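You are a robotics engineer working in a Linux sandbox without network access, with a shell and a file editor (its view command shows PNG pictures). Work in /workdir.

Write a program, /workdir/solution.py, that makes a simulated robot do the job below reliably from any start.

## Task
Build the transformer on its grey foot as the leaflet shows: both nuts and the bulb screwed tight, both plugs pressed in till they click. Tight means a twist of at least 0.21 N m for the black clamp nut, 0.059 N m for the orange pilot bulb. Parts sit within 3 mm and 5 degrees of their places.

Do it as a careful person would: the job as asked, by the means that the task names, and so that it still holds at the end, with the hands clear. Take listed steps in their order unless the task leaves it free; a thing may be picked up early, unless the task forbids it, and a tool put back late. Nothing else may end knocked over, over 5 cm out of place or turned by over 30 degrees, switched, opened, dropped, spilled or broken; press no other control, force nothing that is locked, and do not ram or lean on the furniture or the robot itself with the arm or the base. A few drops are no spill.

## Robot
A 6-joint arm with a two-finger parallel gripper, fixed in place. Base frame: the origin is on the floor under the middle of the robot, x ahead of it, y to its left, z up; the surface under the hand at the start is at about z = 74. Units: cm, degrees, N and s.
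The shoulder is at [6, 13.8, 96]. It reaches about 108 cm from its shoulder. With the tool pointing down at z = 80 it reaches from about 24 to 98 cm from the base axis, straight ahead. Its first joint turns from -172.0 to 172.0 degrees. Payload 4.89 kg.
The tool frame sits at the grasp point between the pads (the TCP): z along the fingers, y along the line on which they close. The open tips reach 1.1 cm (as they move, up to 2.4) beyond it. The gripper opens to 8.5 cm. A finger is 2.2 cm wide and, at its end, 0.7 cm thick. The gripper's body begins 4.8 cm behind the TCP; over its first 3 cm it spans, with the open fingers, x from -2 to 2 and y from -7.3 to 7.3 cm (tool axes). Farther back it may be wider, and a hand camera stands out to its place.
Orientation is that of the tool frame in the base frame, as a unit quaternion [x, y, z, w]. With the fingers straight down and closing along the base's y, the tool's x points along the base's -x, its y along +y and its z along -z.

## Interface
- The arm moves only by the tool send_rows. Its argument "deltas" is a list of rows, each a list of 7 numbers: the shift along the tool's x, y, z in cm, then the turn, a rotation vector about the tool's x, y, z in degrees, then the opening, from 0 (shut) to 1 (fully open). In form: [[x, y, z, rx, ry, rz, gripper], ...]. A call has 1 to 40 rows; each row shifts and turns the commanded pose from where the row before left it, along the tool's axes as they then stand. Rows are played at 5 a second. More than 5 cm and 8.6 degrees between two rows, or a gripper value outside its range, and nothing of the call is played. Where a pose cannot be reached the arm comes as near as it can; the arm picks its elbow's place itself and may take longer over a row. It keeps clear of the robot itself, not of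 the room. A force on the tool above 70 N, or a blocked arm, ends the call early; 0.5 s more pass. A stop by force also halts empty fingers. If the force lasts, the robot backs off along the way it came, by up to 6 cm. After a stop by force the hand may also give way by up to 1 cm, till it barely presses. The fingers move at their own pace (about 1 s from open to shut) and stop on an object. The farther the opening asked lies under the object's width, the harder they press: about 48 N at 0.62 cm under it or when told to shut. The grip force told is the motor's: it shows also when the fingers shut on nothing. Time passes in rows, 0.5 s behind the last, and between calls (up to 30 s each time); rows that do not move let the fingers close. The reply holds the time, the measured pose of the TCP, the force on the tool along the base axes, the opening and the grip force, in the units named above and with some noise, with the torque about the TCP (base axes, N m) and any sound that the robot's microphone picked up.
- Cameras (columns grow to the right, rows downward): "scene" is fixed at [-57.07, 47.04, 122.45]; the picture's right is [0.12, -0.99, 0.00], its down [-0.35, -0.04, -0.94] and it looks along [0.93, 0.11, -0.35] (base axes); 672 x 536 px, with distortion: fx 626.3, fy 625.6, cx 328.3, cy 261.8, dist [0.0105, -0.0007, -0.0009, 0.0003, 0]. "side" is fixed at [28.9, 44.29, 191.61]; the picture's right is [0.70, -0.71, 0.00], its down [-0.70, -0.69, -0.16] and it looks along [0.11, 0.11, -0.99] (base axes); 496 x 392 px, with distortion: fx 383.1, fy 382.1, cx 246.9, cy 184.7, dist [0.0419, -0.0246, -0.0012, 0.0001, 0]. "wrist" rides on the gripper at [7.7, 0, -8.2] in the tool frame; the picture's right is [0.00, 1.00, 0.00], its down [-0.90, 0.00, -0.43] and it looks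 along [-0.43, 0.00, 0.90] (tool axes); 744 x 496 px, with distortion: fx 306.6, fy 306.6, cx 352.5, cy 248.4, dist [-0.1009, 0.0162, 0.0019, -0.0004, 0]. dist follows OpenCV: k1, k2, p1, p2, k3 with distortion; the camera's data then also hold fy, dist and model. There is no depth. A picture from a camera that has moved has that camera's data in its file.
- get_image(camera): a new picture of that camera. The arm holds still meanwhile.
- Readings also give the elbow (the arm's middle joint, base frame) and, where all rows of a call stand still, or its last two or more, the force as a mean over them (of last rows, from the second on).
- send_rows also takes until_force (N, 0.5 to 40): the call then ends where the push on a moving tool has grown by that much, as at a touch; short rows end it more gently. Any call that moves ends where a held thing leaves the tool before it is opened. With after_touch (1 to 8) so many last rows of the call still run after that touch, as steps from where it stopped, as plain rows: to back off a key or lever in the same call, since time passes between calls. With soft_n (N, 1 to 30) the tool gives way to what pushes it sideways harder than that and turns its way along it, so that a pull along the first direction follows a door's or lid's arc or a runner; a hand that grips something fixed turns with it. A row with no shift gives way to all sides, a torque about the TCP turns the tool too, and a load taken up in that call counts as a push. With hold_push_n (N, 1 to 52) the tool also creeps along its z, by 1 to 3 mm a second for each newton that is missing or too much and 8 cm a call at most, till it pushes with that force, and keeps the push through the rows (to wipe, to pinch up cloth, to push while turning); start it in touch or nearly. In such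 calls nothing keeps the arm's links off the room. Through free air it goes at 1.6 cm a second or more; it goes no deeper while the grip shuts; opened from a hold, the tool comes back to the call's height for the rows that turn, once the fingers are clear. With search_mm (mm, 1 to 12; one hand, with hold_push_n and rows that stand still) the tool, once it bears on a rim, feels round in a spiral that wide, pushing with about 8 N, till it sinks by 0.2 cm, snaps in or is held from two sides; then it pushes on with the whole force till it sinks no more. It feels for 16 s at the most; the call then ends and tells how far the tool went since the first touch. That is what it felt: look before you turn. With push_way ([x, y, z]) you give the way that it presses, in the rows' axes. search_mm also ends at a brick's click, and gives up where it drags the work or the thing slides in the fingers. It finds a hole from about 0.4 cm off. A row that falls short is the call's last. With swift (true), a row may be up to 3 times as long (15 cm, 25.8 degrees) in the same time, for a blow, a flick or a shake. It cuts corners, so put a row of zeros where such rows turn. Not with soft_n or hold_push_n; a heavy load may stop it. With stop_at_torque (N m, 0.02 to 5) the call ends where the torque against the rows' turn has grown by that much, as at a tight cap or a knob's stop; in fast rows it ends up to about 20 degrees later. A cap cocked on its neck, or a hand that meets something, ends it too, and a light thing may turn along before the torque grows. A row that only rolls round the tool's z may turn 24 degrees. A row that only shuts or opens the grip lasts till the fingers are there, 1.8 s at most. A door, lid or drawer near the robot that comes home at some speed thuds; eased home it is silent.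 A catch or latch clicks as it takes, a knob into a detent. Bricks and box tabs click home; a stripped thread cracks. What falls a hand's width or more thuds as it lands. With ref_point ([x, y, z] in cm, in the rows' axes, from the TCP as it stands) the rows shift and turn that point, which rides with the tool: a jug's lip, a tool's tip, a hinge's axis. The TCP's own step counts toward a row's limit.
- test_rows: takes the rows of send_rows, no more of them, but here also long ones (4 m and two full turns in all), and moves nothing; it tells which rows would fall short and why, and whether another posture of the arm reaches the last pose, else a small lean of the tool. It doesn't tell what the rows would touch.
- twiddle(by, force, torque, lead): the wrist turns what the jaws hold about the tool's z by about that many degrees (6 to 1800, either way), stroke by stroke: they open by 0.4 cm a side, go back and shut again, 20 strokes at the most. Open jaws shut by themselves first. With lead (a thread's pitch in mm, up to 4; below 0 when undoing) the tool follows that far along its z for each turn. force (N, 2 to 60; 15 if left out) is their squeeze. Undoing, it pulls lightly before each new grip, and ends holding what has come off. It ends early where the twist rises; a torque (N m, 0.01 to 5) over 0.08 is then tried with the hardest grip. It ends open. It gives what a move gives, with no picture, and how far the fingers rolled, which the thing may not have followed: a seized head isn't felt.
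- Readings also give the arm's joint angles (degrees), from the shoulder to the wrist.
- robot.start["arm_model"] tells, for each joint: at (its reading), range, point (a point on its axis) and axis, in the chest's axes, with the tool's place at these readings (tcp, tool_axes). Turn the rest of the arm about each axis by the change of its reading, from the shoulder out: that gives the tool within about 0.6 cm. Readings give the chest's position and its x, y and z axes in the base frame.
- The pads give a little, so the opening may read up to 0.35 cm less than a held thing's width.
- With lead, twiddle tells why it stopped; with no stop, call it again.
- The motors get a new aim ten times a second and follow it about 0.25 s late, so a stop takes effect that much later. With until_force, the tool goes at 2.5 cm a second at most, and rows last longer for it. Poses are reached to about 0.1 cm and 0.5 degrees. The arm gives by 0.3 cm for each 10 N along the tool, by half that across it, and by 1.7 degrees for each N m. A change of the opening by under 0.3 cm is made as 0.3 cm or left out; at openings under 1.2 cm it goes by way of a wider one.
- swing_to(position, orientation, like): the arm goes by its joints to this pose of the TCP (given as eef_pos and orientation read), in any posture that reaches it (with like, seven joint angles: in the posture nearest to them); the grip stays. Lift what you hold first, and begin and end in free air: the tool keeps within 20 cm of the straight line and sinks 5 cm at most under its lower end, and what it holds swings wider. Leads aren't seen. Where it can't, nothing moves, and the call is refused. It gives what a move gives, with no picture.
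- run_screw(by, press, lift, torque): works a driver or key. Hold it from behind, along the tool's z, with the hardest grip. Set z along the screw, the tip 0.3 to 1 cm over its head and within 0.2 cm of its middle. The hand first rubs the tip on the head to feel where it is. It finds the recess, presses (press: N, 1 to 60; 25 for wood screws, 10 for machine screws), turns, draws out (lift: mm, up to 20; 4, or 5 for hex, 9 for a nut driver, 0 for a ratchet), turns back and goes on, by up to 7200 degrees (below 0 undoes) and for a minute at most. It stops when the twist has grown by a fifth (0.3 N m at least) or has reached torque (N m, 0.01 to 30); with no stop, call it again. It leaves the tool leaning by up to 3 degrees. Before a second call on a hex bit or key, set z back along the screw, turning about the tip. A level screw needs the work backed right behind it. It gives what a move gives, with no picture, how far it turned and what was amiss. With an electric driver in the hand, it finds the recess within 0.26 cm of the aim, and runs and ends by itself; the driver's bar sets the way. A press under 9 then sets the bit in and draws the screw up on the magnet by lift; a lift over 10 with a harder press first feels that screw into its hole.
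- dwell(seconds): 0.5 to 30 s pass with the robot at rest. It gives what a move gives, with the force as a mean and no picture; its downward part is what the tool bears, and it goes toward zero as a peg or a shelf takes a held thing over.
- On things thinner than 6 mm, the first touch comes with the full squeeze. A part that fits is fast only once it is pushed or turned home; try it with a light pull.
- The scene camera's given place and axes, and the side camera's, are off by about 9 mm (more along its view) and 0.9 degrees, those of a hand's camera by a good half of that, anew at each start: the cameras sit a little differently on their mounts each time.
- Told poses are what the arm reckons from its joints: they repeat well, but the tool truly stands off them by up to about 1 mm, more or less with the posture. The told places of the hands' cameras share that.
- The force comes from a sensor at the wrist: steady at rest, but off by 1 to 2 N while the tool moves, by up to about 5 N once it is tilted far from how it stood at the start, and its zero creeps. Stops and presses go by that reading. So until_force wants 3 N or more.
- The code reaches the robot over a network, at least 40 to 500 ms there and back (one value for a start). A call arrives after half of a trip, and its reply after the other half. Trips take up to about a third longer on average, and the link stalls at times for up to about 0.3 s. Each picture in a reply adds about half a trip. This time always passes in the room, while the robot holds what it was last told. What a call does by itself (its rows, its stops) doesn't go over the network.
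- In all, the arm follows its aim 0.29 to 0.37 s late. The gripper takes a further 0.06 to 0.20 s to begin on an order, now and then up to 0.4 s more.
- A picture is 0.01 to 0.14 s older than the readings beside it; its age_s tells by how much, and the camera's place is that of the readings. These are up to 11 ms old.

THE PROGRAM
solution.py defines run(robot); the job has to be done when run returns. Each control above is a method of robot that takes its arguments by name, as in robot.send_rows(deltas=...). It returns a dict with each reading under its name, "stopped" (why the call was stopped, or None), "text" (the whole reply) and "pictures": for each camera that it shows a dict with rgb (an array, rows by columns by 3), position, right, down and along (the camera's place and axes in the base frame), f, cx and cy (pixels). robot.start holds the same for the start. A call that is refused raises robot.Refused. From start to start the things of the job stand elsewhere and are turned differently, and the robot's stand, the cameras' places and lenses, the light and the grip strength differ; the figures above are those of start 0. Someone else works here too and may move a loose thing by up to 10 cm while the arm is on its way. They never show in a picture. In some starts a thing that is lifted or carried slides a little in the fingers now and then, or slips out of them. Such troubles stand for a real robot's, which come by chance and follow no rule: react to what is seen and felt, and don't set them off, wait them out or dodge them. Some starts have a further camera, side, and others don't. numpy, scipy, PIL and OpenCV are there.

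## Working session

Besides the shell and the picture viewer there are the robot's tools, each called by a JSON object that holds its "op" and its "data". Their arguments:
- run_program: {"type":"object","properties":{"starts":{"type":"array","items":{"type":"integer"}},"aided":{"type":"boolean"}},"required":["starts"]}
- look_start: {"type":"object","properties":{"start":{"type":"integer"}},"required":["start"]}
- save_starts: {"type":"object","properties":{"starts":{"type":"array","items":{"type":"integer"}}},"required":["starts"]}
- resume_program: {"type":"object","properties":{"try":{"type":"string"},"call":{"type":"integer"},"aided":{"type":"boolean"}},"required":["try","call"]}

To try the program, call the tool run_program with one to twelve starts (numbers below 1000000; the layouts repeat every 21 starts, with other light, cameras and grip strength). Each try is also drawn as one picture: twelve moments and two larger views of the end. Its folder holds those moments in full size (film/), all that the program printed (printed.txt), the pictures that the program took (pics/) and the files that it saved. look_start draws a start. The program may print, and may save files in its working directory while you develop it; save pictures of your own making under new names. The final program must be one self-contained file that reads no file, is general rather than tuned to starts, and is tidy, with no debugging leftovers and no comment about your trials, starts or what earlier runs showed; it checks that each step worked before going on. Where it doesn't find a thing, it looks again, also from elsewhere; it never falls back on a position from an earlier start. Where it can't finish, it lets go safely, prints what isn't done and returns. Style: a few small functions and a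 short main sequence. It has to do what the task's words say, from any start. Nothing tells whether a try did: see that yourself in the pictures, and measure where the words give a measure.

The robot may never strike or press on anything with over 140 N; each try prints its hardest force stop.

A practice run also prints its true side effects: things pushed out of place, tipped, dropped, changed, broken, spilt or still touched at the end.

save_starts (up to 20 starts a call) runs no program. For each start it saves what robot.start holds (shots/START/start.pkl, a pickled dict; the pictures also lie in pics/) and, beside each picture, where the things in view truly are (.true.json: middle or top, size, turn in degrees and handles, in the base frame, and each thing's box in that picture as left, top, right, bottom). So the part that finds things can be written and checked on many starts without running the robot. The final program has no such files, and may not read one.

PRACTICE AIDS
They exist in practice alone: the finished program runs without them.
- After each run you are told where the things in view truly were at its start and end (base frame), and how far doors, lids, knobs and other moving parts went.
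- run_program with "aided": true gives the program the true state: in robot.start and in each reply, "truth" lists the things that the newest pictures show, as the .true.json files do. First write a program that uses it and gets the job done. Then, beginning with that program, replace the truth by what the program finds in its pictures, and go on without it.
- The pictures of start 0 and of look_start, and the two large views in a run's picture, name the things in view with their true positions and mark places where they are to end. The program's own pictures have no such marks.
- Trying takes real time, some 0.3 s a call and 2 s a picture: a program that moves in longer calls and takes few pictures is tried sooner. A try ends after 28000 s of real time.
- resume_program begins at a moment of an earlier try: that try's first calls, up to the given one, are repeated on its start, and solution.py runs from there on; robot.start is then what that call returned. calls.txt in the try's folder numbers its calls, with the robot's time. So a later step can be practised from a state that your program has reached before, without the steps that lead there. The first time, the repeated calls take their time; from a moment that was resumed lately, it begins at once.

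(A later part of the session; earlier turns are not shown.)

```bash
cd /workdir; cat src/g_find.py
```

```text
from f_world import *

# ---------------------------------------------------------------- finding things in pictures

# Brightness, warmth and purple tint, all as logarithms against the bench: (middle, spread).
COLOURS = {"bench": ((-0.05, 0, 0), (0.27, 0.045, 0.016)), "wood": ((-0.1, 0.57, -0.04), (0.3, 0.09, 0.022)),
           "grey": ((-0.6, -0.09, -0.02), (0.35, 0.05, 0.022)), "iron": ((-0.3, 0.02, 0.022), (0.4, 0.08, 0.015)),
           "black": ((-1.2, 0.04, 0.01), (0.35, 0.1, 0.035)), "white": ((0.35, 0.09, 0.003), (0.3, 0.05, 0.016)),
           "steel": ((0.1, 0.06, 0.016), (0.3, 0.06, 0.015)), "brass": ((-0.15, 1.0, -0.23), (0.4, 0.25, 0.08)),
           "blue": ((-0.55, -0.85, 0.1), (0.4, 0.22, 0.06)), "red": ((-0.85, 1.05, 0.45), (0.35, 0.2, 0.09)),
           "copper": ((-0.75, 1.2, 0.03), (0.35, 0.25, 0.06)), "yellow": ((0, 1.45, -0.47), (0.4, 0.25, 0.11)),
           "orange": ((-0.1, 1.3, -0.08), (0.3, 0.25, 0.09))}
SIDES = np.array([heading(137.508 * i) * np.sqrt(1 - z * z) + z * UP for i, z in enumerate(np.linspace(-0.99, 0.99, 110))])


def density(tones, colour):
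    middle, spread = np.float32(COLOURS[colour])
    return (1 + (((tones - middle) / spread) ** 2).sum(-1) / 6) ** -4 / spread.prod()


class Clues:
    """The colours and edges in a view, less what the hand and the known things cover."""

    def __init__(self, view, ground, known):
        self.view, self.open = view, view.valid.copy()
        for body, T in (view.hand, *known):
            for hull in body.hulls:
                view.paint(self.open, apply(T, hull.points[hull.vertices]))
        self.open = cv2.erode(self.open, np.ones((5, 5)))
        at = view.pixels(ground)[None]
        logs = np.log(sample(view.rgb, at)[sample(self.open, at, cv2.INTER_NEAREST) > 0] + 8.0).reshape(-1, 3)
        self.mix = np.float32([[0, 1, 0.5], [1, 0, -1], [0, -1, 0.5]])
        tones = np.vstack([logs @ self.mix, [(4.8, -0.07, -0.01)] * 5])
        self.bench = np.float32([np.median(tones[:, 0]), *np.median(tones[np.abs(tones[:, 1] + 0.07) < 0.2, 1:], axis=0)])

    def maps(self, colours, box):
        """Within a box of the picture: the edges as doubled angles, and the likeness (-1 to 1) to each colour."""
        view, shown = self.view, np.float32(self.open[box][..., None])
        tones = np.log(cv2.GaussianBlur(view.rgb[box] + np.float32(8), (0, 0), 0.9)) @ self.mix - self.bench
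        ground = sum(density(tones, c) for c in ("bench", "wood") if c not in colours) + 0.6
        likeness = np.stack([2 / (1 + ground / density(tones, c)) - 1 for c in colours], -1)
        dx, dy = view.dx[box], view.dy[box]
        edges = np.stack([(dx * dx - dy * dy).sum(2), (2 * dx * dy).sum(2)], -1)
        return edges / (np.linalg.norm(edges, axis=2, keepdims=True) + 0.05) * shown, likeness * shown


@lru_cache(None)
def aspects(shape, count=48):
    """For each side of a shape: even samples of the edges and of the skin that show, and how much there is of each."""
    def even(chosen, weights):
        return chosen[np.searchsorted(np.cumsum(weights), (np.arange(count) + 0.5) / count * weights.sum())], weights.sum()

    rows = []
    for side in SIDES:
        eye = shape.middle + side * (25 + shape.radius)
        edge, skin = shape.outline(eye), shape.face(eye)
        skin = skin if len(skin) else np.arange(1)
        rows.append((*even(edge, np.linalg.norm(np.cross(shape.along[edge], side), axis=1)),
                     *even(skin, np.maximum(shape.normal[skin] @ side, 0.01))))
    edge, length, skin, area = map(np.array, zip(*rows))
    return edge, length / length.mean(), skin, area / area.mean()


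class Judge:
    """Rates many poses of a shape at once, all near one spot."""

    def __init__(self, shape, clues, spot, reach):
        self.shape, self.pivot, self.patches = shape, shape.skin.mean(0), []
        colours, self.channel = np.unique(shape.colour, return_inverse=True)
        around = spot + (shape.radius + reach) * SIDES
        shown = {c: sample(c.open, c.view.pixels(spot + shape.radius * 0.6 * SIDES)[None]).mean() for c in clues}
        clues = sorted((c for c in clues if shown[c] > 0.3), key=lambda c: np.linalg.norm(c.view.eye - spot) / shown[c])[:5]
        self.witnesses = sum(shown[c] for c in clues) + 0.2
        for clue in clues:
            at = np.clip(clue.view.pixels(around), 0, clue.open.shape[::-1]).astype(int)
            corner, end = at.min(0), at.max(0)
            self.patches.append((clue.view, corner, clue.maps(list(colours), np.s_[corner[1]:end[1], corner[0]:end[0]]),
                                 clue.view.f / np.linalg.norm(clue.view.eye - spot)))

    def focus(self, blur):
        """Blurs the maps by so many cm."""
        self.blurred = []
        for view, corner, maps, scale in self.patches:
            width = max(blur * scale, 0.8)
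            step = max(width / 1.5, 1)
            small = (cv2.resize(m, None, fx=1 / step, fy=1 / step, interpolation=cv2.INTER_AREA) for m in maps)
            edges, likeness = (cv2.GaussianBlur(m, (0, 0), width / step) for m in small)
            self.blurred.append((view, corner, step, edges * np.float32(np.hypot(1, width / 1.5) ** 0.8), likeness))

    def rate(self, places, axes):
        """The pivot stands at the places, turned to the axes."""
        shape, (edge, length, skin, area), total = self.shape, aspects(self.shape), 0
        for view, corner, step, edges, likeness in self.blurred:
            side = (np.einsum("nij,ni->nj", axes, view.eye - places) @ SIDES.T).argmax(1)
            turned, offset = np.float32(axes.transpose(0, 2, 1) @ view.pose[:3, :3]), np.float32((places - view.eye) @ view.pose[:3, :3])

            def seen(points):
                points = np.float32(points - self.pivot) @ turned + offset[:, None]
                flat = points[..., :2] / np.maximum(points[..., 2:], 1)
                return flat, (flat * view.f + np.float32(view.centre - corner + 0.5)) / step - 0.5

            flat, at = seen(shape.edge[edge[side]])
            along = np.float32(shape.along)[edge[side]] @ turned
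            u, v = (along[..., i] - flat[..., i] * along[..., 2] for i in (0, 1))
            found = sample(edges, at)
            total += length[side] * ((found[..., 0] * (v * v - u * u) - found[..., 1] * 2 * u * v) / (u * u + v * v + 1e-6)).mean(1)
            found = sample(likeness, seen(shape.skin[skin[side]])[1]).reshape(*at.shape[:2], -1)
            total += 0.7 * area[side] * np.take_along_axis(found, self.channel[skin[side]][..., None], 2).mean((1, 2))
        return total / self.witnesses


def improve(judge, places, axes, blurs, loose, brood=24):
    """Lets each pose climb by random steps while the maps come into focus; gives them with their ratings, best first."""
    count, sway = len(places), (1, 1, 0.7 * loose, 0.8 * loose, 0.8 * loose, 1)
    for blur in blurs:
        judge.focus(blur)
        for _ in range(4):
            steps = CHANCE.normal(size=(count, brood, 6)) * sway * blur * np.linspace(0, 1.2, brood)[:, None]
            steps = (steps * (CHANCE.random(steps.shape) < 0.6)).reshape(-1, 6)
            turns = Rotation.from_rotvec(steps[:, 3:] * 2 / judge.shape.radius).as_matrix()
            places, axes = places.repeat(brood, 0) + steps[:, :3], turns @ axes.repeat(brood, 0)
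            low = places[:, 2] + (axes[:, 2] @ (judge.shape.corners[::2] - judge.pivot).T).min(1) - BENCH
            ratings = judge.rate(places, axes) - 0.1 * np.maximum(-low - 0.1, low - 1.9).clip(0) + 0.1 * axes[:, 2, 2].clip(-1, 0)
            best = ratings.reshape(count, brood).argmax(1) + brood * np.arange(count)
            places, axes, ratings = places[best], axes[best], ratings[best]
    order = np.argsort(-ratings)
    return places[order], axes[order], ratings[order]


def search(thing, clues, spot, yaws, thorough, count=2500):
    """The rating and the pose of the best match for a thing near a spot, turned within a range of yaws."""
    shape, loose = thing.shape, bool(thing.grips)
    reach, coarse = 0.5 + 0.4 * shape.radius, 0.12 + 0.09 * shape.radius
    judge = Judge(shape, clues, spot, 2 * reach)
    if not judge.patches:
        return -1, None
    lying = np.array([resting(thing, up, np.zeros(3), 0) for up in thing.rests[:1] * 2 + thing.rests])
    lying = lying[CHANCE.integers(len(lying), size=count)]
    tilts = CHANCE.normal(size=(count, 3)) * (20, 20, 0) * CHANCE.random((count, 1)) * loose
    axes = (Rotation.from_rotvec(tilts, True) * Rotation.from_rotvec(CHANCE.uniform(*yaws, (count, 1)) * UP, True)).as_matrix() @ lying[:, :3, :3]
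    places = spot + CHANCE.normal(size=(count, 3)) * reach / 2
    places[:, 2] = BENCH + 0.9 * CHANCE.random(count) * loose - (axes[:, 2] @ (shape.corners - judge.pivot).T).min(1)
    judge.focus(coarse)
    best = np.argsort(-judge.rate(places, axes))[:30]
    if thing.pose is not None and np.linalg.norm(apply(thing.pose, judge.pivot) - spot) < 2 * reach:
        places[best[-1]], axes[best[-1]] = apply(thing.pose, judge.pivot), thing.pose[:3, :3]
    blurs = np.geomspace(coarse, 0.06 + 0.02 * shape.radius, 4)
    places, axes, ratings = improve(judge, places[best], axes[best], blurs, loose)
    if thorough:
        others = Rotation.create_group("O" if loose else "C4" if np.ptp(yaws) > 180 else "C1").as_matrix()
        places, axes, ratings = improve(judge, np.vstack([places[:6], [places[0]] * len(others)]),
                                        np.vstack([axes[:6], axes[0] @ others]), blurs[[1, 1, 2, 3, 3]], loose)
    return ratings[0], pose(places[0], axes[0]) @ pose(-judge.pivot)


def likely_spots(thing, clues, grid, count):
    """The places on a grid where most of the views show a thing's colours."""
    shape = thing.shape
    colour = max(set(shape.colour), key=lambda c: np.sum(shape.colour == c) * (c != "copper"))
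    places = grid + UP * (0.45 + apply(resting(thing, thing.rests[0], np.zeros(3), 0), shape.skin)[:, 2].mean())
    votes, voters = 0, 0.7
    for clue in clues:
        at, shown = clue.view.pixels(places), clue.open[::2, ::2]
        likeness = clue.maps([colour], np.s_[::2, ::2])[1][..., 0]
        votes, voters = votes + sample(likeness + shown, at / 2), voters + sample(shown, at / 2)
    size = shape.radius / np.linalg.norm(grid[0, 0] - grid[0, 1])
    votes = ndimage.gaussian_filter(votes / voters, size / 4)
    peaks = (votes == ndimage.maximum_filter(votes, int(size) + 2)) & (votes > 0.3 * votes.max())
    return places[peaks][np.argsort(-votes[peaks])[:count]]


def find(thing, clues, grid, blockers, count=4, yaws=(0, 360)):
    """Looks for a thing over a grid of places. Gives how sure it is (about 1 at best) and the pose."""
    spread = (0.5, 0.5, 0.5, 10, 10, 10) if thing.grips else (2, 2, 0.2, 0.3, 0.3, 5)

    def trial(spot, thorough):
        rating, T = search(thing, clues, spot, yaws, thorough)
        if rating <= 0:
            return 0, None, spot
        T, share, _ = fit(thing.shape, T, [clue.view for clue in clues], spread, blockers, (3, 2, 2, 1.5)[not thorough:])
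        return min(rating, 1.5) * share, T, spot

    spots = [*likely_spots(thing, clues, grid, count)]
    if thing.pose is not None and all(np.linalg.norm(spot - thing.middle) > 0.4 * thing.shape.radius + 0.5 for spot in spots):
        spots.append(thing.middle)
    trials = sorted((trial(spot, False) for spot in spots), key=lambda t: -t[0])
    trials += [trial(spot, True) for merit, _, spot in trials[:2] if merit > 0.6 * trials[0][0]]
    return max(trials, key=lambda t: t[0], default=(0, None))[:2]


def find_leaflet(clues, guess, step):
    """Where the leaflet stands, within 12 steps of the guess: its lower rim is brighter than what lies around it."""
    slope = unit(PROP[1] - PROP[0])
    rim = [(PROP[0] + x * X, slope) for x in np.linspace(1, 41, 12)]
    rim += [(PROP[i] + h * slope, inward) for i, inward in ((0, X), (3, -X)) for h in np.linspace(1, 14, 8)]
    pairs = np.array([point + side * (0.3 + 0.6 * step) * inward for point, inward in rim for side in (1, -1)])
    poses = np.array([guess @ shift(x * step, y * step) @ turn(z=angle * step)
                      for x, y, angle in itertools.product(range(-12, 13), range(-12, 13), range(-8, 9, 2))])
    places, votes, voters = pairs @ poses[:, :3, :3].transpose(0, 2, 1) + poses[:, None, :3, 3], 0, 0
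    for clue in clues:
        at, blank = clue.view.pixels(places), cv2.morphologyEx(cv2.blur(clue.view.rgb[..., 2], (3, 3)), cv2.MORPH_CLOSE, np.ones((15, 15)))
        shown, bright = sample(clue.open, at), np.log(sample(blank, at) + 8.0)
        shown = shown[:, ::2] * shown[:, 1::2]
        votes, voters = votes + (np.clip((bright[:, ::2] - bright[:, 1::2]) / 0.3, -1, 1) * shown).sum(1), voters + shown.sum(1)
    shares = votes / (voters + 10)
    if shares.max() < 0.4:
        raise Trouble("the leaflet is not to be seen")
    return poses[shares.argmax()]


def calibrate(foot, clues):
    """Tells from views of the foot how the camera is off its told place. Gives the foot's pose, the edge share and that."""
    shape, views, seen = foot.shape, [clue.view for clue in clues], []
    for clue in clues:
        T = search(foot, [clue], apply(foot.pose, shape.middle), bearing(foot.pose[:3, 0]) + np.array([-10, 10]), True)[1]
        T, share, _ = fit(shape, foot.pose if T is None else T, [clue.view], (1, 1, 1, 2, 2, 3), (), (7, 5, 3, 2))
        seen.append((share ** 2, clue.view.pixels(apply(T, shape.corners[::8]))))

    def misses(x):
        corners = apply(foot.pose @ shift(*x[6:8]) @ turn(z=x[8]), shape.corners[::8])
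        return np.ravel([weight * (view.pixels(apply(view.pose @ inv(view.pose @ nudge(x[:6])), corners)) - at)
                         for view, (weight, at) in zip(views, seen)])

    x = least_squares(lambda x: np.r_[misses(x), x], np.zeros(9), loss="soft_l1").x
    for view in views:
        view.pose = view.pose @ nudge(x[:6])
    T, share, fix = fit(shape, foot.pose @ shift(*x[6:8]) @ turn(z=x[8]), views, (1, 1, 0.08, 0.05, 0.05, 3), (), (4, 3, 2, 1.5, 1.5),
                        slack=(0.5, 0.5, 0.8, 1, 1, 1))
    return T, share, nudge(x[:6]) @ fix


def work_bearing(picture):
    """In which direction from the shoulder the scene camera shows the wooden boards."""
    view = View(picture, np.eye(4), OPEN)
    bearings = np.arange(-100, 140, 2)
    at = view.pixels(np.array([[r * heading(b) + (*SHOULDER[:2], BENCH) for b in bearings] for r in range(36, 100, 2)]))
    red, green, blue = (sample(view.rgb, at) + 1.0).transpose(2, 0, 1)
    wood = (red > 1.35 * blue) & (green > 1.15 * blue) & (sample(view.valid, at) > 0)
    if not wood.any():
        raise Trouble("the boards are not to be seen")
    return np.percentile(bearings[wood.nonzero()[1]], [3, 97]).mean()
```

```bash
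cd /workdir; cat src/h_cell.py
```

```text
from g_find import *

# ---------------------------------------------------------------- moving and looking

CLEAREST = ["blue coil", "red coil", "plug", "bulb", "saddle", "nut", "bar", "holder", "core", "yoke"]


def covers(base, point):
    """Whether a point lies over the foot or a board."""
    return (np.abs(apply(inv(base.pose), point)[:2]) < base.shape.half[:2]).all()


def patch(spot, reach, step=0.5):
    """A grid on the bench around a spot."""
    return plane(pose((*spot[:2], BENCH)), *[np.arange(-reach, reach, step)] * 2)


def raised(thing):
    """Whether a thing is held up by a seat or a stand."""
    return thing.pose is not None and (apply(thing.pose, thing.shape.corners)[:, 2].min() > BENCH + 1.6
                                       or bool(thing.stands) and slant(thing.pose[:3, 2]) < 17)


class Cell:
    """The robot and what it knows of the things around it."""

    def __init__(self, robot):
        self.arm = Arm(robot)
        self.foot, self.parts = make_kit()
        self.leaflet, self.boards = Thing("leaflet", ROOM), make_boards()
        self.fix = np.eye(4)        # how the hand's camera is off its told place
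        self.held = None
        self.gripped = self.in_hand = None      # its pose in the tool's axes: as it looks in pictures, and as it is taken to be
        self.felt = np.zeros(3)                 # what a touch has added to that

    def things(self, *skip):
        return [t for t in (self.foot, *self.parts, *self.boards) if t.pose is not None and t not in (self.held, *skip)]

    def obstacles(self, *skip):
        """Shapes with their poses, the room's first."""
        return [(t.shape, t.pose) for t in (self.leaflet, *self.things(*skip)) if t.pose is not None]

    def points(self, opening=None):
        """The points that ride with the tool."""
        hand = hand_points(round(self.arm.width if opening is None else opening, 1))
        return np.vstack([hand, load_points(self.held, inv(self.in_hand))]) if self.held else hand

    def way_to(self, goal, opening=None):
        tallest = max([2 * p.shape.half[2] for p in self.parts if not p.built and p is not self.held], default=0)
        return route(self.arm.pose, goal, self.points(opening), self.obstacles(), BENCH + 1.5 + tallest)

    def travel(self, goal):
        way = self.way_to(goal)
        if way is None:
            raise Trouble("no free way")
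        self.arm.go(*way, rest=2)

    def look(self):
        picture = self.arm.picture()
        return View(picture, self.arm.pose, self.arm.width, self.fix)

    def look_at(self, point, distance, earlier=(), target=None):
        """Takes a picture of a point, from another side than the earlier views."""
        point = np.r_[point[:2], max(point[2], BENCH + 0.5)]
        for farther, blockers in (*((farther, self.obstacles(target)) for farther in (0, 7, 16)), (7, ())):
            tools = viewpoints(point, distance + farther, self.arm.pose, earlier)
            for tool in tools[room_for(tools, self.points(), self.obstacles()) > 1.5][:25]:
                way = not hidden(point + UP, tool, blockers) and self.way_to(tool)
                if way:
                    self.arm.go(*way, rest=2)
                    return self.look()
        raise Trouble("no place to look from")

    def ground(self):
        return plane(self.leaflet.pose, range(-50, 60, 2), range(-54, 6, 2)).reshape(-1, 3)

    def clues(self, views, *skip):
        """What the views show besides the known things."""
        known = self.obstacles(*skip, *self.boards)
        return [Clues(view, self.ground(), known) for view in views], known

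    def spot_furniture(self, views, ahead):
        """Places the boards, the leaflet behind them and the foot between them."""
        ground = np.array([apply(ahead, r * heading(b)) for r in range(45, 76, 2) for b in range(-45, 46, 2)])
        known = []

        def spot(thing, grid, least):
            merit, T = find(thing, [Clues(view, ground, known) for view in views], grid, known)
            if merit < least:
                raise Trouble(f"the {thing.name} is not to be seen")
            known.append((thing.shape, T))
            return pose((*T[:2, 3], BENCH)) @ turn(z=bearing(T[:3, 0]))

        planks = [spot(board, plane(ahead, range(25, 110), range(-70, 70)), 0.25) for board in self.boards]
        left, right = sorted(planks, key=lambda T: -(inv(ahead) @ T)[1, 3])
        yaw = bearing(right[:3, 3] - left[:3, 3])
        between = pose((left[:3, 3] + right[:3, 3]) / 2) @ turn(z=yaw)
        for board, T in zip(self.boards, (left, right)):
            board.pose = T @ turn(z=180 * (T[:3, 0] @ between[:3, 0] < 0))
        self.leaflet.pose = find_leaflet([Clues(view, ground, ()) for view in views], between @ shift(y=27), 1)
        known.append((Body([PROP]), self.leaflet.pose))
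        self.foot.pose = spot(self.foot, plane(between, range(-25, 26), range(-25, 20)), 0.2)

    def find_furniture(self):
        """Finds the leaflet, the foot and the boards; the foot also shows how the camera sits on the hand."""
        ahead = pose((*SHOULDER[:2], BENCH)) @ turn(z=work_bearing(self.arm.robot.start["pictures"]["scene"]))
        views = []
        for sides in ((28, 0, -28), (-45, -14, 14, 45)):
            for side in sides:
                self.travel(ahead @ turn(z=side) @ shift(52, 0, 30) @ turn(y=160))
                views.append(self.look())
            try:
                self.spot_furniture(views, ahead)
                break
            except Trouble:
                if len(views) > 3:
                    raise
        close = []
        for distances in ((30, 30, 30, 22, 22), (36, 26, 26)):
            for distance in distances:
                close.append(self.look_at(self.foot.pose[:3, 3] + 4 * UP, distance, close[-3:], self.foot))
            self.foot.pose, share, fix = calibrate(self.foot, self.clues(close, self.foot)[0])
            self.fix = self.fix @ fix
            for view in views:
                view.pose = view.pose @ fix
            if share > 0.55:
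                break
        else:
            raise Trouble("the views of the foot do not agree")
        views += close
        for step in (1, 0.25):
            self.leaflet.pose = find_leaflet([Clues(view, self.ground(), ()) for view in views], self.leaflet.pose, step)
        for board in self.boards:
            board.pose = best_fit(board.shape, around(board.pose, 1.5), views, (2, 2, 0.03, 0.1, 0.1, 3),
                                  self.obstacles(board)[1:], reaches=(8, 5, 3, 2))[0]
        return views

    def seek(self, thing, views, grid, count):
        """Looks for a loose part beside the known things, or else on the foot; gives how sure it is, and the pose."""
        clues, known = self.clues(views, thing)
        found = find(thing, clues, grid, known, count)
        if found[0] < 0.3:
            merit, T = find(thing, self.clues(views, thing, self.foot)[0], grid + 1.8 * UP, self.obstacles(thing), count)
            found = (merit, T) if merit > 0.45 else found
        return found

    def survey(self, views=()):
        """Looks over the whole bench for the loose parts."""
        views, wanted = list(views), [p for p in self.parts if not p.built and not raised(p)]
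        for x, y in ((-15, -45), (-45, -45), (-42, -15), (-15, -15), (15, -15), (42, -15), (45, -45), (15, -45)):
            try:
                views.append(self.look_at(apply(self.leaflet.pose, (x, y, 9)), 27, target=self.foot))
            except Trouble as trouble:
                print(f"No view of one place: {trouble}.")
        grid = plane(self.leaflet.pose, np.arange(-62, 63, 0.7), np.arange(-58, 10, 0.7))
        for thing in wanted:
            thing.pose = None
        for thing in sorted(wanted, key=lambda t: CLEAREST.index(t.name)):
            merit, T = self.seek(thing, views, grid, 4)
            thing.pose = T if merit > 0.25 else None

    def close_ups(self, thing, farther=0, earlier=()):
        views = list(earlier)
        for _ in range(2):
            views.append(self.look_at(thing.middle, 17 + thing.shape.radius + farther, views, thing))
        return views[-2:]

    def refit(self, thing, views, spread=(0.3, 0.3, 0.3, 5, 5, 5)):
        """Corrects a thing's pose a little; gives the share of its edges that show there."""
        if thing.name == "bulb" and slant(thing.pose[:3, 2]) < 17:      # little but its glass shows, which tells no tilt
            x, y, z = apply(thing.pose, GLASS * UP) - GLASS * UP
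            parked = z < BENCH + 1.5
            thing.pose = shift(x, y, BENCH + thing.stands[0][2, 3] if parked else z) @ turn(z=bearing(thing.pose[:3, 0]))
            spread = np.minimum(spread, (1, 1, 0.001 if parked else 1, 0.01, 0.01, 0.01))
        thing.pose, share, _ = fit(thing.shape, thing.pose, views, spread, self.obstacles(thing)[1:], (4, 3, 2, 1.5))
        return share

    def glimpse(self, bulb, view):
        """The pose of the bulb by one view alone, taken to lie flat on a board or on the bench; None if it does not show so."""
        merit, T = self.seek(bulb, [view], patch(bulb.middle, 8), 1)
        if merit < 0.25 or slant(T[:3, 2]) < 45:
            return None
        sight, radius = apply(T, bulb.shape.middle) - view.eye, bulb.shape.half[0]
        high, low = (view.eye + sight * (BENCH + floor + radius - view.eye[2]) / sight[2] - radius * UP for floor in (0.9, 0))
        T = resting(bulb, X, high if any(covers(board, high) for board in self.boards) else low, bearing(-T[:3, 2]))
        return fit(bulb.shape, T, [view], (0.3, 0.3, 0.01, 0.01, 0.01, 5), self.obstacles(bulb)[1:])[0]

    def watch(self, bulb, view, lead):
        """Tells by a second view from the same place whether the bulb moves; if so, takes it to be where it is so many seconds on."""
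        since, first = self.arm.reading["clock"], self.glimpse(bulb, view)
        if first is not None:
            seconds = self.arm.call("dwell", seconds=3)["clock"] - since
            second = self.glimpse(bulb, self.look())
        way = np.zeros(3) if first is None or second is None else (second - first)[:3] @ (*bulb.shape.middle, 1) * (1, 1, 0)
        print("watch", first is not None and (round(seconds, 1), apply(first, bulb.shape.middle)), way)  # dbg
        bulb.moving = np.linalg.norm(way) > 0.15
        if bulb.moving:
            bulb.pose = moved(second, way * lead / seconds)
        return bulb.moving

    def locate(self, thing):
        """Finds a loose part anew from two sides, close up, and again if it has moved; gives the views."""
        misses, vain = 0, []
        for _ in range(8):
            if thing.pose is None or misses == 3:
                self.survey()
            if thing.pose is None:
                break
            spot, views = thing.middle, self.close_ups(thing, 9 * (misses == 1), vain[-4:])
            if raised(thing) and self.refit(thing, views) > 0.6:
                return views
            merit, T = self.seek(thing, views, patch(spot, 16), 2)
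            print("locate", thing.name, round(merit, 2), T is not None and apply(T, thing.shape.middle) - spot)  # dbg
            if merit < 0.3:
                misses, vain, thing.pose = misses + 1, vain + views, resting(thing, thing.rests[0], np.r_[spot[:2], BENCH], 0)
                continue
            thing.pose, sunk = T, apply(T, thing.shape.corners)[:, 2].min() < BENCH - 0.35
            if thing.name == "bulb" and self.watch(thing, views[-1], 20):
                return views
            if not sunk and np.linalg.norm(thing.middle - spot) < 3:
                self.refit(thing, views)
                return views
        raise Trouble(f"the {thing.name} is not to be found")

    def follow(self, base):
        """Checks whether the foot or the board with the stands has been moved, with all that it carries."""
        before, views = base.pose, []
        for _ in range(4):
            views.append(self.look_at(base.middle, 28, views, base))
        riders = {part: inv(before) @ part.pose for part in (base, *self.parts) if part is base or raised(part) and covers(base, part.middle)}

        def put(T):
            for thing, seat in riders.items():
                thing.pose = T @ seat

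        def fitted(T):
            put(T)
            return fit(base.shape, T, views, (0.5, 0.5, 0.02, 0.02, 0.02, 2), self.obstacles(base)[1:])[:2]

        T, share = fitted(before)
        print("follow", base.name, round(share, 2), np.array(gap(before, T)))  # dbg
        if share < 0.55:
            clues, known = self.clues(views, *riders)
            rough = find(base, clues, patch(base.middle, 14, 1), known, yaws=bearing(before[:3, 0]) + np.array([-50, 50]))[1]
            starts = [before] if rough is None else [before, pose((*rough[:2, 3], before[2, 3])) @ turn(z=bearing(rough[:3, 0]))]
            T, share = max((fitted(guess) for start in starts for guess in around(start, 0.8)), key=lambda found: found[1])
            print("follow wide", round(share, 2), np.array(gap(before, T)))  # dbg
        put(T if share > 0.45 and np.dot(gap(before, T), (1, 0.1)) > 0.2 else before)
```

```bash
cd /workdir; cat src/i_job.py
```

```text
from h_cell import *

# ---------------------------------------------------------------- the steps of the job

STILL = [[0] * 6]
LOOSE = 0.8     # how much wider than a thing the fingers open to let it go


@dataclass
class Plan:
    grasp: Grasp
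    start: np.ndarray
    goal: np.ndarray
    base: Thing             # what the thing is set into; None for the bare bench
    way: list               # to the start


def choose(cell, thing, target):
    """The best plan that the arm can carry out: straight into the target, or else to where the thing can be gripped anew."""
    obstacles, board = cell.obstacles(thing), cell.boards[1]
    seats = [target.pose @ thing.seat] if target is thing.base else []
    stands = [board.pose @ T for T in thing.stands if not raised(thing)]
    spot = free_spot(obstacles, cell.leaflet.pose, thing.pose[:3, 3], thing.failures)
    for base, choices in ((target, plans(thing, [thing.pose], seats, thing.lean, obstacles)),
                          (board, plans(thing, [thing.pose], stands, MOST_LEAN, obstacles)),
                          (None, detours(thing, spot, seats + stands, obstacles)), (None, fetches(thing, spot, obstacles))):
        for grasp, start, goal in itertools.islice(choices, 10):
            way = cell.way_to(start @ grasp.pose @ shift(z=-APPROACH), grasp.opening)
            if way:
                return Plan(grasp, start, goal, base, way)
    thing.missed = ()
    raise Trouble(f"there is no way to take the {thing.name}")


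def aim_ahead(cell, bulb, view, plan):
    """Moves the plan to where the moving bulb will be when the fingers get there; tells whether it holds there."""
    if not cell.watch(bulb, view, 6) or bulb.pose[:3, 2] @ plan.start[:3, 2] < 0.97:
        return False
    bulb.pose = moved(plan.start, bulb.middle - apply(plan.start, bulb.shape.middle))
    print("take rolling", np.array(gap(plan.start, bulb.pose)), "lean", slant(-(plan.start @ plan.grasp.pose)[:3, 2]).round(), plan.grasp.opening, plan.base and plan.base.name)  # dbg
    return room_for(np.array([bulb.pose @ plan.grasp.pose]), hand_points(plan.grasp.opening), cell.obstacles(bulb))[0] > -0.2


def sight_lean(cell, bulb, views):
    """The bulb may lean in its stand: its foot is in the hole, wherever its glass shows."""
    board = cell.boards[1]
    T, share = best_fit(board.shape, [board.pose], views, (0.3, 0.3, 0.01, 0.05, 0.05, 1), cell.obstacles(board)[1:])
    hole = (T @ bulb.stands[0])[:3, 3]
    print("   lean", bulb.pose[:3, 3] - hole, round(share, 2))  # dbg
    if share > 0.45 and 0.2 < np.linalg.norm(bulb.pose[:3, 3] - hole) < 0.6:
        bulb.pose = pose(hole) @ turn(*np.degrees(np.cross(UP, bulb.pose[:3, 3] - hole)) / GLASS) @ pose(axes=bulb.pose[:3, :3])


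def approach(cell, thing, views, plan):
    """Brings the open hand before a thing; tells whether the thing still shows there."""
    cell.arm.set_fingers(plan.grasp.opening)
    cell.arm.go(*plan.way, rest=2)
    thing.pose, view = plan.start, cell.look()
    if thing.moving:
        return aim_ahead(cell, thing, view, plan)
    share = cell.refit(thing, [*views, view]), cell.refit(thing, [view], np.full(6, 1e-3))
    g = plan.grasp; print("take", thing.name, "shift", np.array(gap(plan.start, thing.pose)), np.array(share), "lean", slant(-(plan.start @ g.pose)[:3, 2]).round(), "grasp", g.pose[:3, 3], g.pose[:3, 1], g.pose[:3, 2], round(g.opening, 1), plan.base and plan.base.name)  # dbg
    if thing.name == "bulb" and raised(thing):
        sight_lean(cell, thing, [*views, view])
    return share[1] > 0.45 * share[0]


def grip(cell, thing, grasp):
    """Grips the thing before the hand."""
    arm, tool = cell.arm, settled(thing) @ grasp.pose
    tool = tool @ turn(y=turn_between(tool, arm.pose)[1])
    thing.missed += (tool[:3, 3],)
    arm.go(tool @ shift(z=-3), rest=2)
    arm.move(tool, until_force=8, rest=2)
    if gap(arm.pose, tool)[0] > 0.3:
        raise Trouble(f"the hand does not get at the {thing.name}")
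    off = inv(settled(thing) @ grasp.pose) @ arm.pose
    arm.set_fingers(max(grasp.width - thing.squeeze, 0))
    if not arm.grips() or abs(arm.width - grasp.width + 0.1) > 0.35:
        raise Trouble(f"the fingers missed the {thing.name}")
    cell.held, cell.felt, thing.missed, thing.moving = thing, np.zeros(3), (), False
    cell.gripped = cell.in_hand = inv(grasp.pose @ shift(off[0, 3], 0, off[2, 3]) @ turn(y=turn_between(np.eye(4), off)[1]))


def caught(cell):
    """Whether a light pull shows that the held thing is fast in its seat. A harder one would pull the rest apart."""
    arm, thing, start = cell.arm, cell.held, cell.arm.pose
    if not thing.rise or gap(start @ cell.in_hand, nominal(thing))[0] > 2:
        return False
    for _ in range(20):
        arm.go(moved(arm.pose, 0.06 * UP), rest=2)
        pull = arm.idle_force - arm.reading["ft_force"][2]
        if pull > 2 or gap(arm.pose, start)[0] > 0.4:
            break
    print("   pull", round(pull, 1), _)  # dbg
    return pull > 2


def lift(cell):
    arm, thing = cell.arm, cell.held
    if not arm.move(moved(arm.pose, UP * (2.5 + thing.entry * raised(thing))), pace=0.3, until_force=16):
        cell.held = None
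        raise Trouble(f"the {thing.name} does not come along")


def sight_held(cell, view):
    """Measures how the held thing sits in the fingers; tells whether it seems to have slid."""
    thing, tool, blockers, slid = cell.held, view.tool, cell.obstacles()[1:], False
    T, share = best_fit(thing.shape, [tool @ cell.gripped], [view], (0.02, 0.02, 0.02, 0.2, 0.3, 0.2), blockers, tool[:3, :3])
    if share < 0.65:
        middle, spread = shift(*apply(cell.gripped, thing.shape.middle)), (0.1, 0.02, 0.1, 0.2, 1.5, 0.2)
        slides = [shift(x, 0, z) @ turn(y=angle) for x in (0, -0.5, 0.5) for z in (0, -0.4, 0.5, 1) for angle in (0, -20, -8, 8, 20)]
        if thing.entry < 1:     # nothing guides it into its seat, and it shows too little to tell more than how far it has sunk
            slides, spread = [shift(z=z) for z in np.arange(0, 1.2, 0.2)], (0.005, 0.02, 0.1, 0.2, 0.05, 0.2)
        wide = best_fit(thing.shape, [tool @ middle @ slide @ inv(middle) @ cell.gripped for slide in slides], [view], spread, blockers, tool[:3, :3])
        print("   slid?", round(share, 2), round(wide[1], 2))  # dbg
        if wide[1] > share + 0.15:
            (T, share), slid = wide, True
            cell.gripped, cell.felt = inv(tool) @ T, np.zeros(3)
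    print("   held", (inv(tool) @ T)[:3, 3] + cell.felt - cell.in_hand[:3, 3], turn_between(np.eye(4), inv(tool) @ T @ inv(cell.in_hand)), round(share, 2))  # dbg
    if share < 0.35 or not cell.arm.grips():
        raise Trouble(f"the {thing.name} has slipped in the fingers")
    cell.in_hand = moved(inv(tool) @ T, cell.felt)
    return slid


def feel_held(cell, rim):
    """One view hardly tells how far along the line of sight the held thing is; a touch on the rim beside its seat does."""
    arm, thing = cell.arm, cell.held
    tools = np.array([rim @ shift(y=-0.6), rim @ shift(y=0.6)])
    tool = tools[room_for(tools, hand_points(round(arm.width, 1)), cell.obstacles()).argmax()]
    arm.go(moved(tool, 1.3 * UP), pace=0.3, rest=2)
    if arm.move(moved(tool, -UP), pace=0.025, until_force=4, rest=0) or not arm.grips():
        raise Trouble(f"the {thing.name} does not touch where it should")
    sight, up = unit(apply(cell.in_hand, thing.shape.middle) - MOUNT[:3, 3]), arm.pose[2, :3]
    way = 16 * (sight @ up) * sight + up
    step = way / (way @ up) * (tool[2, 3] - arm.pose[2, 3])
    print("   felt", step)  # dbg
    cell.felt, cell.in_hand = cell.felt + step, moved(cell.in_hand, step)
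    arm.go(moved(arm.pose, 0.8 * UP), pace=0.3, rest=0)


def sight_base(cell, base, view):
    """Measures where the thing under the held one stands: a board slides easily, and a coil turns a little round its leg."""
    blockers, spread = cell.obstacles(base)[1:] + [(cell.held.shape, view.tool @ cell.in_hand)], (0.02, 0.02, 0.01, 0.05, 0.05, 0.5)
    B, share = best_fit(base.shape, [base.pose], [view], spread, blockers)
    if share < 0.6:
        if base in cell.boards:
            wide = best_fit(base.shape, around(base.pose, 1), [view], (1, 1, 0.01, 0.05, 0.05, 2), blockers, reaches=(14, 9, 6, 4, 3, 2, 1.5))
        else:
            wide = best_fit(base.shape, [base.pose @ turn(z=angle) for angle in (0, -2, 2, -4, 4)], [view], spread, blockers)
        B, share = wide if wide[1] > share + 0.1 else (B, share)
    print("      base", B[:3, 3] - base.pose[:3, 3], turn_between(base.pose, B), round(share, 2))  # dbg
    base.pose = B


def push_down(arm, rows, force=12, **options):
    arm.play(rows, hold_push_n=force, push_way=(-arm.pose[2, :3]).tolist(), **options)


def insert(cell, thing, plan):
    """Sets the held thing into its seat or stand, feeling for the opening where it meets a rim."""
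    arm, base = cell.arm, plan.base
    on_base, rise = inv(base.pose) @ plan.goal, thing.rise * (base is thing.base)

    def tool(height):
        return moved(base.pose @ on_base, height * UP) @ inv(cell.in_hand)

    def height():
        return (arm.pose @ cell.in_hand)[2, 3] - (base.pose @ on_base)[2, 3] - rise

    cell.travel(tool(thing.entry + 2))
    for attempt in range(3):
        for above in (0.8, 0.4):
            view = cell.look()
            slid = sight_held(cell, view)
            if base is not cell.foot:       # the foot is known better than one view tells
                sight_base(cell, base, view)
            if room_for(np.array([tool(rise), tool(thing.entry)]), hand_points(plan.grasp.width + LOOSE), cell.obstacles()).min() < -0.6:
                raise Trouble(f"the {thing.name} sits awry in the fingers")
            if slid and thing.entry > 1 or thing.name == "bulb" and above > 0.5:
                feel_held(cell, tool(thing.entry))
            arm.go(tool(thing.entry + above), pace=0.3, rest=2)
        if arm.move(tool(rise - 0.7), pace=0.05, until_force=7, rest=0) or not arm.grips():
            raise Trouble(f"the {thing.name} does not meet the {base.name}")
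        print("down to", height().round(2))  # dbg
        if height() > 0.2 and thing.entry > 1:
            push_down(arm, STILL * 3, search_mm=3 + attempt)
            print("searched to", height().round(2))  # dbg
        if 0.25 < height() < thing.entry - rise - 0.2:
            tip = apply(inv(arm.pose), apply(base.pose @ on_base, (0, 0, 0)) + UP * (height() + rise + thing.shape.corners[:, 2].min()))
            push_down(arm, [[0, 0, 0, 0, way, 0] for way in [1] * 4 + [-1] * 8 + [1] * 4], ref_point=tip.tolist())
            print("rocked to", height().round(2))  # dbg
        if -0.4 - rise < height() < 0.3 or thing.torque and caught(cell):
            return
        arm.go(moved(arm.pose, UP * (thing.entry + 2 + attempt - rise - height())), pace=0.2, rest=2)
    raise Trouble(f"the {thing.name} does not go in")


def let_go(cell, opening):
    arm = cell.arm
    if cell.held:
        cell.held.pose, cell.held = arm.pose @ cell.in_hand, None
    arm.set_fingers(opening)
    arm.move(arm.pose @ shift(z=-APPROACH), pace=0.4, rest=2)


def put_down(cell, goal):
    """Lays the held thing on the bench, where it first comes to rest between the loosened fingers."""
    arm, tool, width = cell.arm, goal @ inv(cell.in_hand), cell.arm.width
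    cell.travel(moved(tool, 2.5 * UP))
    arm.move(moved(tool, -UP), pace=0.08, until_force=5, rest=0)
    arm.set_fingers(width + 0.3)
    arm.call("dwell", seconds=4)
    let_go(cell, width + LOOSE)


def place(cell, thing, target):
    """Brings a loose part into its seat or stand, gripping it anew on the way where it has to."""
    doubted = np.eye(4)
    for _ in range(8):
        views = cell.locate(thing)
        plan = choose(cell, thing, target)
        if not approach(cell, thing, views, plan) and gap(doubted, plan.start)[0] > 0.5:
            doubted = plan.start
            continue
        grip(cell, thing, plan.grasp)
        if caught(cell):
            return let_go(cell, plan.grasp.width + LOOSE)
        lift(cell)
        if plan.base:
            insert(cell, thing, plan)
            let_go(cell, plan.grasp.width + LOOSE)
        else:
            put_down(cell, plan.goal)
        if plan.base is target:
            return
    raise Trouble(f"the {thing.name} can't be gripped so that it goes in")


def stand_over(cell, thing, tips, opening, rolls=(0, 90, 180, 270)):
    """Brings the upright hand over a thing's axis; gives the tool's pose with the finger tips at that height on it."""
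    arm, top = cell.arm, apply(thing.pose, (0, 0, tips)) + UP * (1.1 + 0.94 * finger_drop(opening))
    tools = np.array([pose(top) @ turn(z=bearing(thing.pose[:3, 0]) + roll) @ turn(y=180) for roll in rolls])
    tools = tools[np.argsort(np.abs(joints_for(tools)[:, 5]) / 180 - room_for(tools, hand_points(opening), cell.obstacles(thing)).clip(-9, 0.5) * 4)]
    arm.set_fingers(opening)
    cell.travel(tools[0] @ shift(z=-4))
    cell.look()
    arm.go(tools[0] @ shift(z=-2), rest=2)
    return tools[0]


def press(cell, plug):
    """Presses a plug with the shut finger tips, ever harder, till it clicks. The arm's give turns depth into force."""
    arm, tool = cell.arm, stand_over(cell, plug, plug.shape.corners[:, 2].max(), 0)
    arm.move(tool @ shift(z=0.5), pace=0.1, until_force=5, rest=0)
    touch = arm.pose
    for depth in (1.5, 1.9, 2.3):
        arm.move(touch @ shift(z=depth), touch, pace=0.04)
        if "snap" in str(arm.reading.get("heard")):
            break
    arm.go(touch @ shift(z=-APPROACH), pace=0.4, rest=2)


def tighten(arm, thing, width):
    """Turns on in small steps until the wrist measures well over the twist asked for; gives the twist."""
    arm.set_fingers(arm.width)
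    zero, twist = arm.reading["torque"][2], 0
    arm.set_fingers(max(width - 1.5 * thing.squeeze, 0))
    for _ in range(24):
        if twist > 1.35 * thing.torque + 0.015 or not arm.play([[0, 0, 0, 0, 0, 1.5], *STILL]):
            break
        twist = max(twist, arm.reading["torque"][2] - zero)
    print("   twist", round(twist, 3), _)  # dbg
    return twist


def screw(cell, thing):
    """Turns a nut or the bulb down until it is tight."""
    arm, width = cell.arm, thing.grips[0][2]
    arm.go(stand_over(cell, thing, thing.pinch, width + 1.2), until_force=8, rest=2)
    for _ in range(6):
        if arm.call("twiddle", by=1080, force=20, torque=1.35 * thing.torque, lead=1.2)["stopped"]:
            break
    twist = tighten(arm, thing, width)
    let_go(cell, width + 1.2)
    if twist < 1.2 * thing.torque:
        raise Trouble(f"the {thing.name} did not come tight")


def nominal(thing):
    """Where a part belongs on the foot."""
    return nominal(thing.base) @ thing.seat if thing.base else thing.pose


def astray(thing):
    return thing.middle - apply(nominal(thing), thing.shape.middle)


def sits(cell, thing, rise):
    """Whether two views show the thing in its seat, at most so much above it."""
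    if thing.pose is None or np.linalg.norm(astray(thing)) > 2:
        return False
    seat, views = nominal(thing), [cell.look()]
    views.append(cell.look_at(apply(seat, thing.shape.middle), 17 + thing.shape.radius, views, thing))
    guesses, fits = [thing.pose, *(moved(thing.pose, height * UP - astray(thing)) for height in {0, thing.rise})], []
    for thing.pose in guesses:
        fits.append((cell.refit(thing, views, (0.2, 0.2, 0.2, 2, 2, 3)), thing.pose))
    print("   fits", [round(f[0], 2) for f in fits])  # dbg
    share, thing.pose = max(fits, key=lambda found: found[0])
    thing.pose = min((thing.pose @ twin for twin in thing.twins), key=lambda T: gap(T, seat)[1])
    off, angle = astray(thing), slant(thing.pose[:3, 2]) / 2 if thing.torque else gap(thing.pose, seat)[1]
    print("sits", thing.name, off @ seat[:3, :3], turn_between(seat, thing.pose), round(share, 2))  # dbg
    return share > 0.58 and np.hypot(*off[:2]) < thing.play + 0.02 * thing.failures and off[2] < rise + 0.22 and angle < 4.3 + 4 * rise


def straighten(cell, thing):
    """Shuts the fingers on a part just where it belongs. That shifts it there, along with a coil that has play round its leg."""
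    (middle, closing, width), link = thing.grips[0], thing
    while link.base.base:
        link.pose, link = nominal(link), link.base
    tool = stand_over(cell, thing, middle[2] - 0.2, width + 1.4, (90, 270) if closing[0] else (0, 180))
    cell.arm.go(tool, until_force=8, rest=2)
    cell.arm.set_fingers(width - 0.3)
    let_go(cell, width + LOOSE)


def mount(cell, thing):
    """One step of the leaflet."""
    if not sits(cell, thing, thing.rise):
        place(cell, thing, thing.base)
        if not sits(cell, thing, thing.rise):
            raise Trouble(f"the {thing.name} does not sit in its place")
    if thing.rise:
        (screw if thing.torque else press)(cell, thing)
        if not sits(cell, thing, 0):
            raise Trouble(f"the {thing.name} is not home")
    if (thing.stands or thing.entry < 1) and abs(astray(thing) @ thing.pose[:3, :3] @ thing.grips[0][1]) > 0.15:
        straighten(cell, thing)
        if not sits(cell, thing, 0):
            raise Trouble(f"the {thing.name} is not home")
    thing.built = True


def draw_back(cell, rise):
    """Lifts the hand out of a tight place, and then on to where it has more room."""
    arm = cell.arm
    arm.move(moved(arm.pose, rise * UP), pace=0.2, until_force=25)
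    inward = bearing(SHOULDER - arm.pose[:3, 3])
    tools = np.array([moved(arm.pose, up * UP + pull * heading(inward + way))
                      for up in (0, 4) for pull in (0, 4) for way in (0, -60, 60)])
    arm.move(tools[room_for(tools, cell.points(), cell.obstacles()).argmax()], pace=0.2, until_force=10)


def set_aside(cell):
    """Lays the held thing on a bare place, however it sits in the fingers."""
    arm, thing, obstacles = cell.arm, cell.held, cell.obstacles()
    draw_back(cell, thing.entry + 2)
    grasp, spot = Grasp(inv(cell.in_hand), round(arm.width, 1), 0, 0), free_spot(obstacles, cell.leaflet.pose, arm.pose[:3, 3])
    places = np.array([resting(thing, up, spot, yaw) @ twin for up in thing.rests for yaw in range(0, 360, 30) for twin in thing.twins])
    for _, i in holds(grasp, places, MOST_LEAN):
        if room_for(places[[i]] @ grasp.pose, hand_points(grasp.width), obstacles)[0] > 0:
            return put_down(cell, places[i])
    tool = pose(spot + 12 * UP) @ turn(z=bearing(spot - SHOULDER)) @ turn(y=180)
    put_down(cell, moved(tool, UP * (BENCH - lowest(tool[None], cell.points())[0])) @ cell.in_hand)


def recover(cell):
    """Empties the hand and draws it back after a step has failed."""
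    arm, thing = cell.arm, cell.held
    if thing and arm.grips():
        try:
            return set_aside(cell)
        except Trouble:
            arm.move(moved(arm.pose, UP * (BENCH - arm.pose[2, 3])), pace=0.1, until_force=6, rest=0)
    if thing and not arm.grips():
        cell.held, thing.pose = None, resting(thing, thing.rests[0], np.r_[arm.pose[:2, 3], BENCH], 0)
    let_go(cell, min(arm.width + 1.2 * arm.grips(), OPEN))
    draw_back(cell, 1)


def park(cell, bulb):
    """Stands the bulb in its stand, where it can't roll away."""
    if not raised(bulb):
        place(cell, bulb, cell.boards[1])
    cell.locate(bulb)
    if not raised(bulb):
        raise Trouble("the bulb is not in its stand")


def persist(cell, step, thing, tries=6):
    """Tries a step until it has worked; after a failure it looks at what may have changed. Tells whether it has."""
    for thing.failures in range(tries):
        try:
            if thing.failures:
                cell.follow(cell.foot)
                if thing.stands:
                    cell.follow(cell.boards[1])
            if thing.failures in (2, 4):
                cell.survey()
            step(cell, thing)
            return True
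        except Trouble as trouble:
            print(f"! Trouble: {trouble}.")
            recover(cell)
    return False


def run(robot):
    cell = Cell(robot)
    home = cell.arm.pose
    try:
        cell.survey(cell.find_furniture())
        persist(cell, park, cell.parts[-1], tries=3)
        all(persist(cell, mount, thing) for thing in cell.parts)
        cell.travel(home)
    except Exception as error:
        print(f"Stopped: {error}.")
        with suppress(Trouble):
            recover(cell)
    missing = [part.name for part in cell.parts if not part.built]
    print(f"Not mounted: {', '.join(missing)}." if missing else "The transformer is built.")
```

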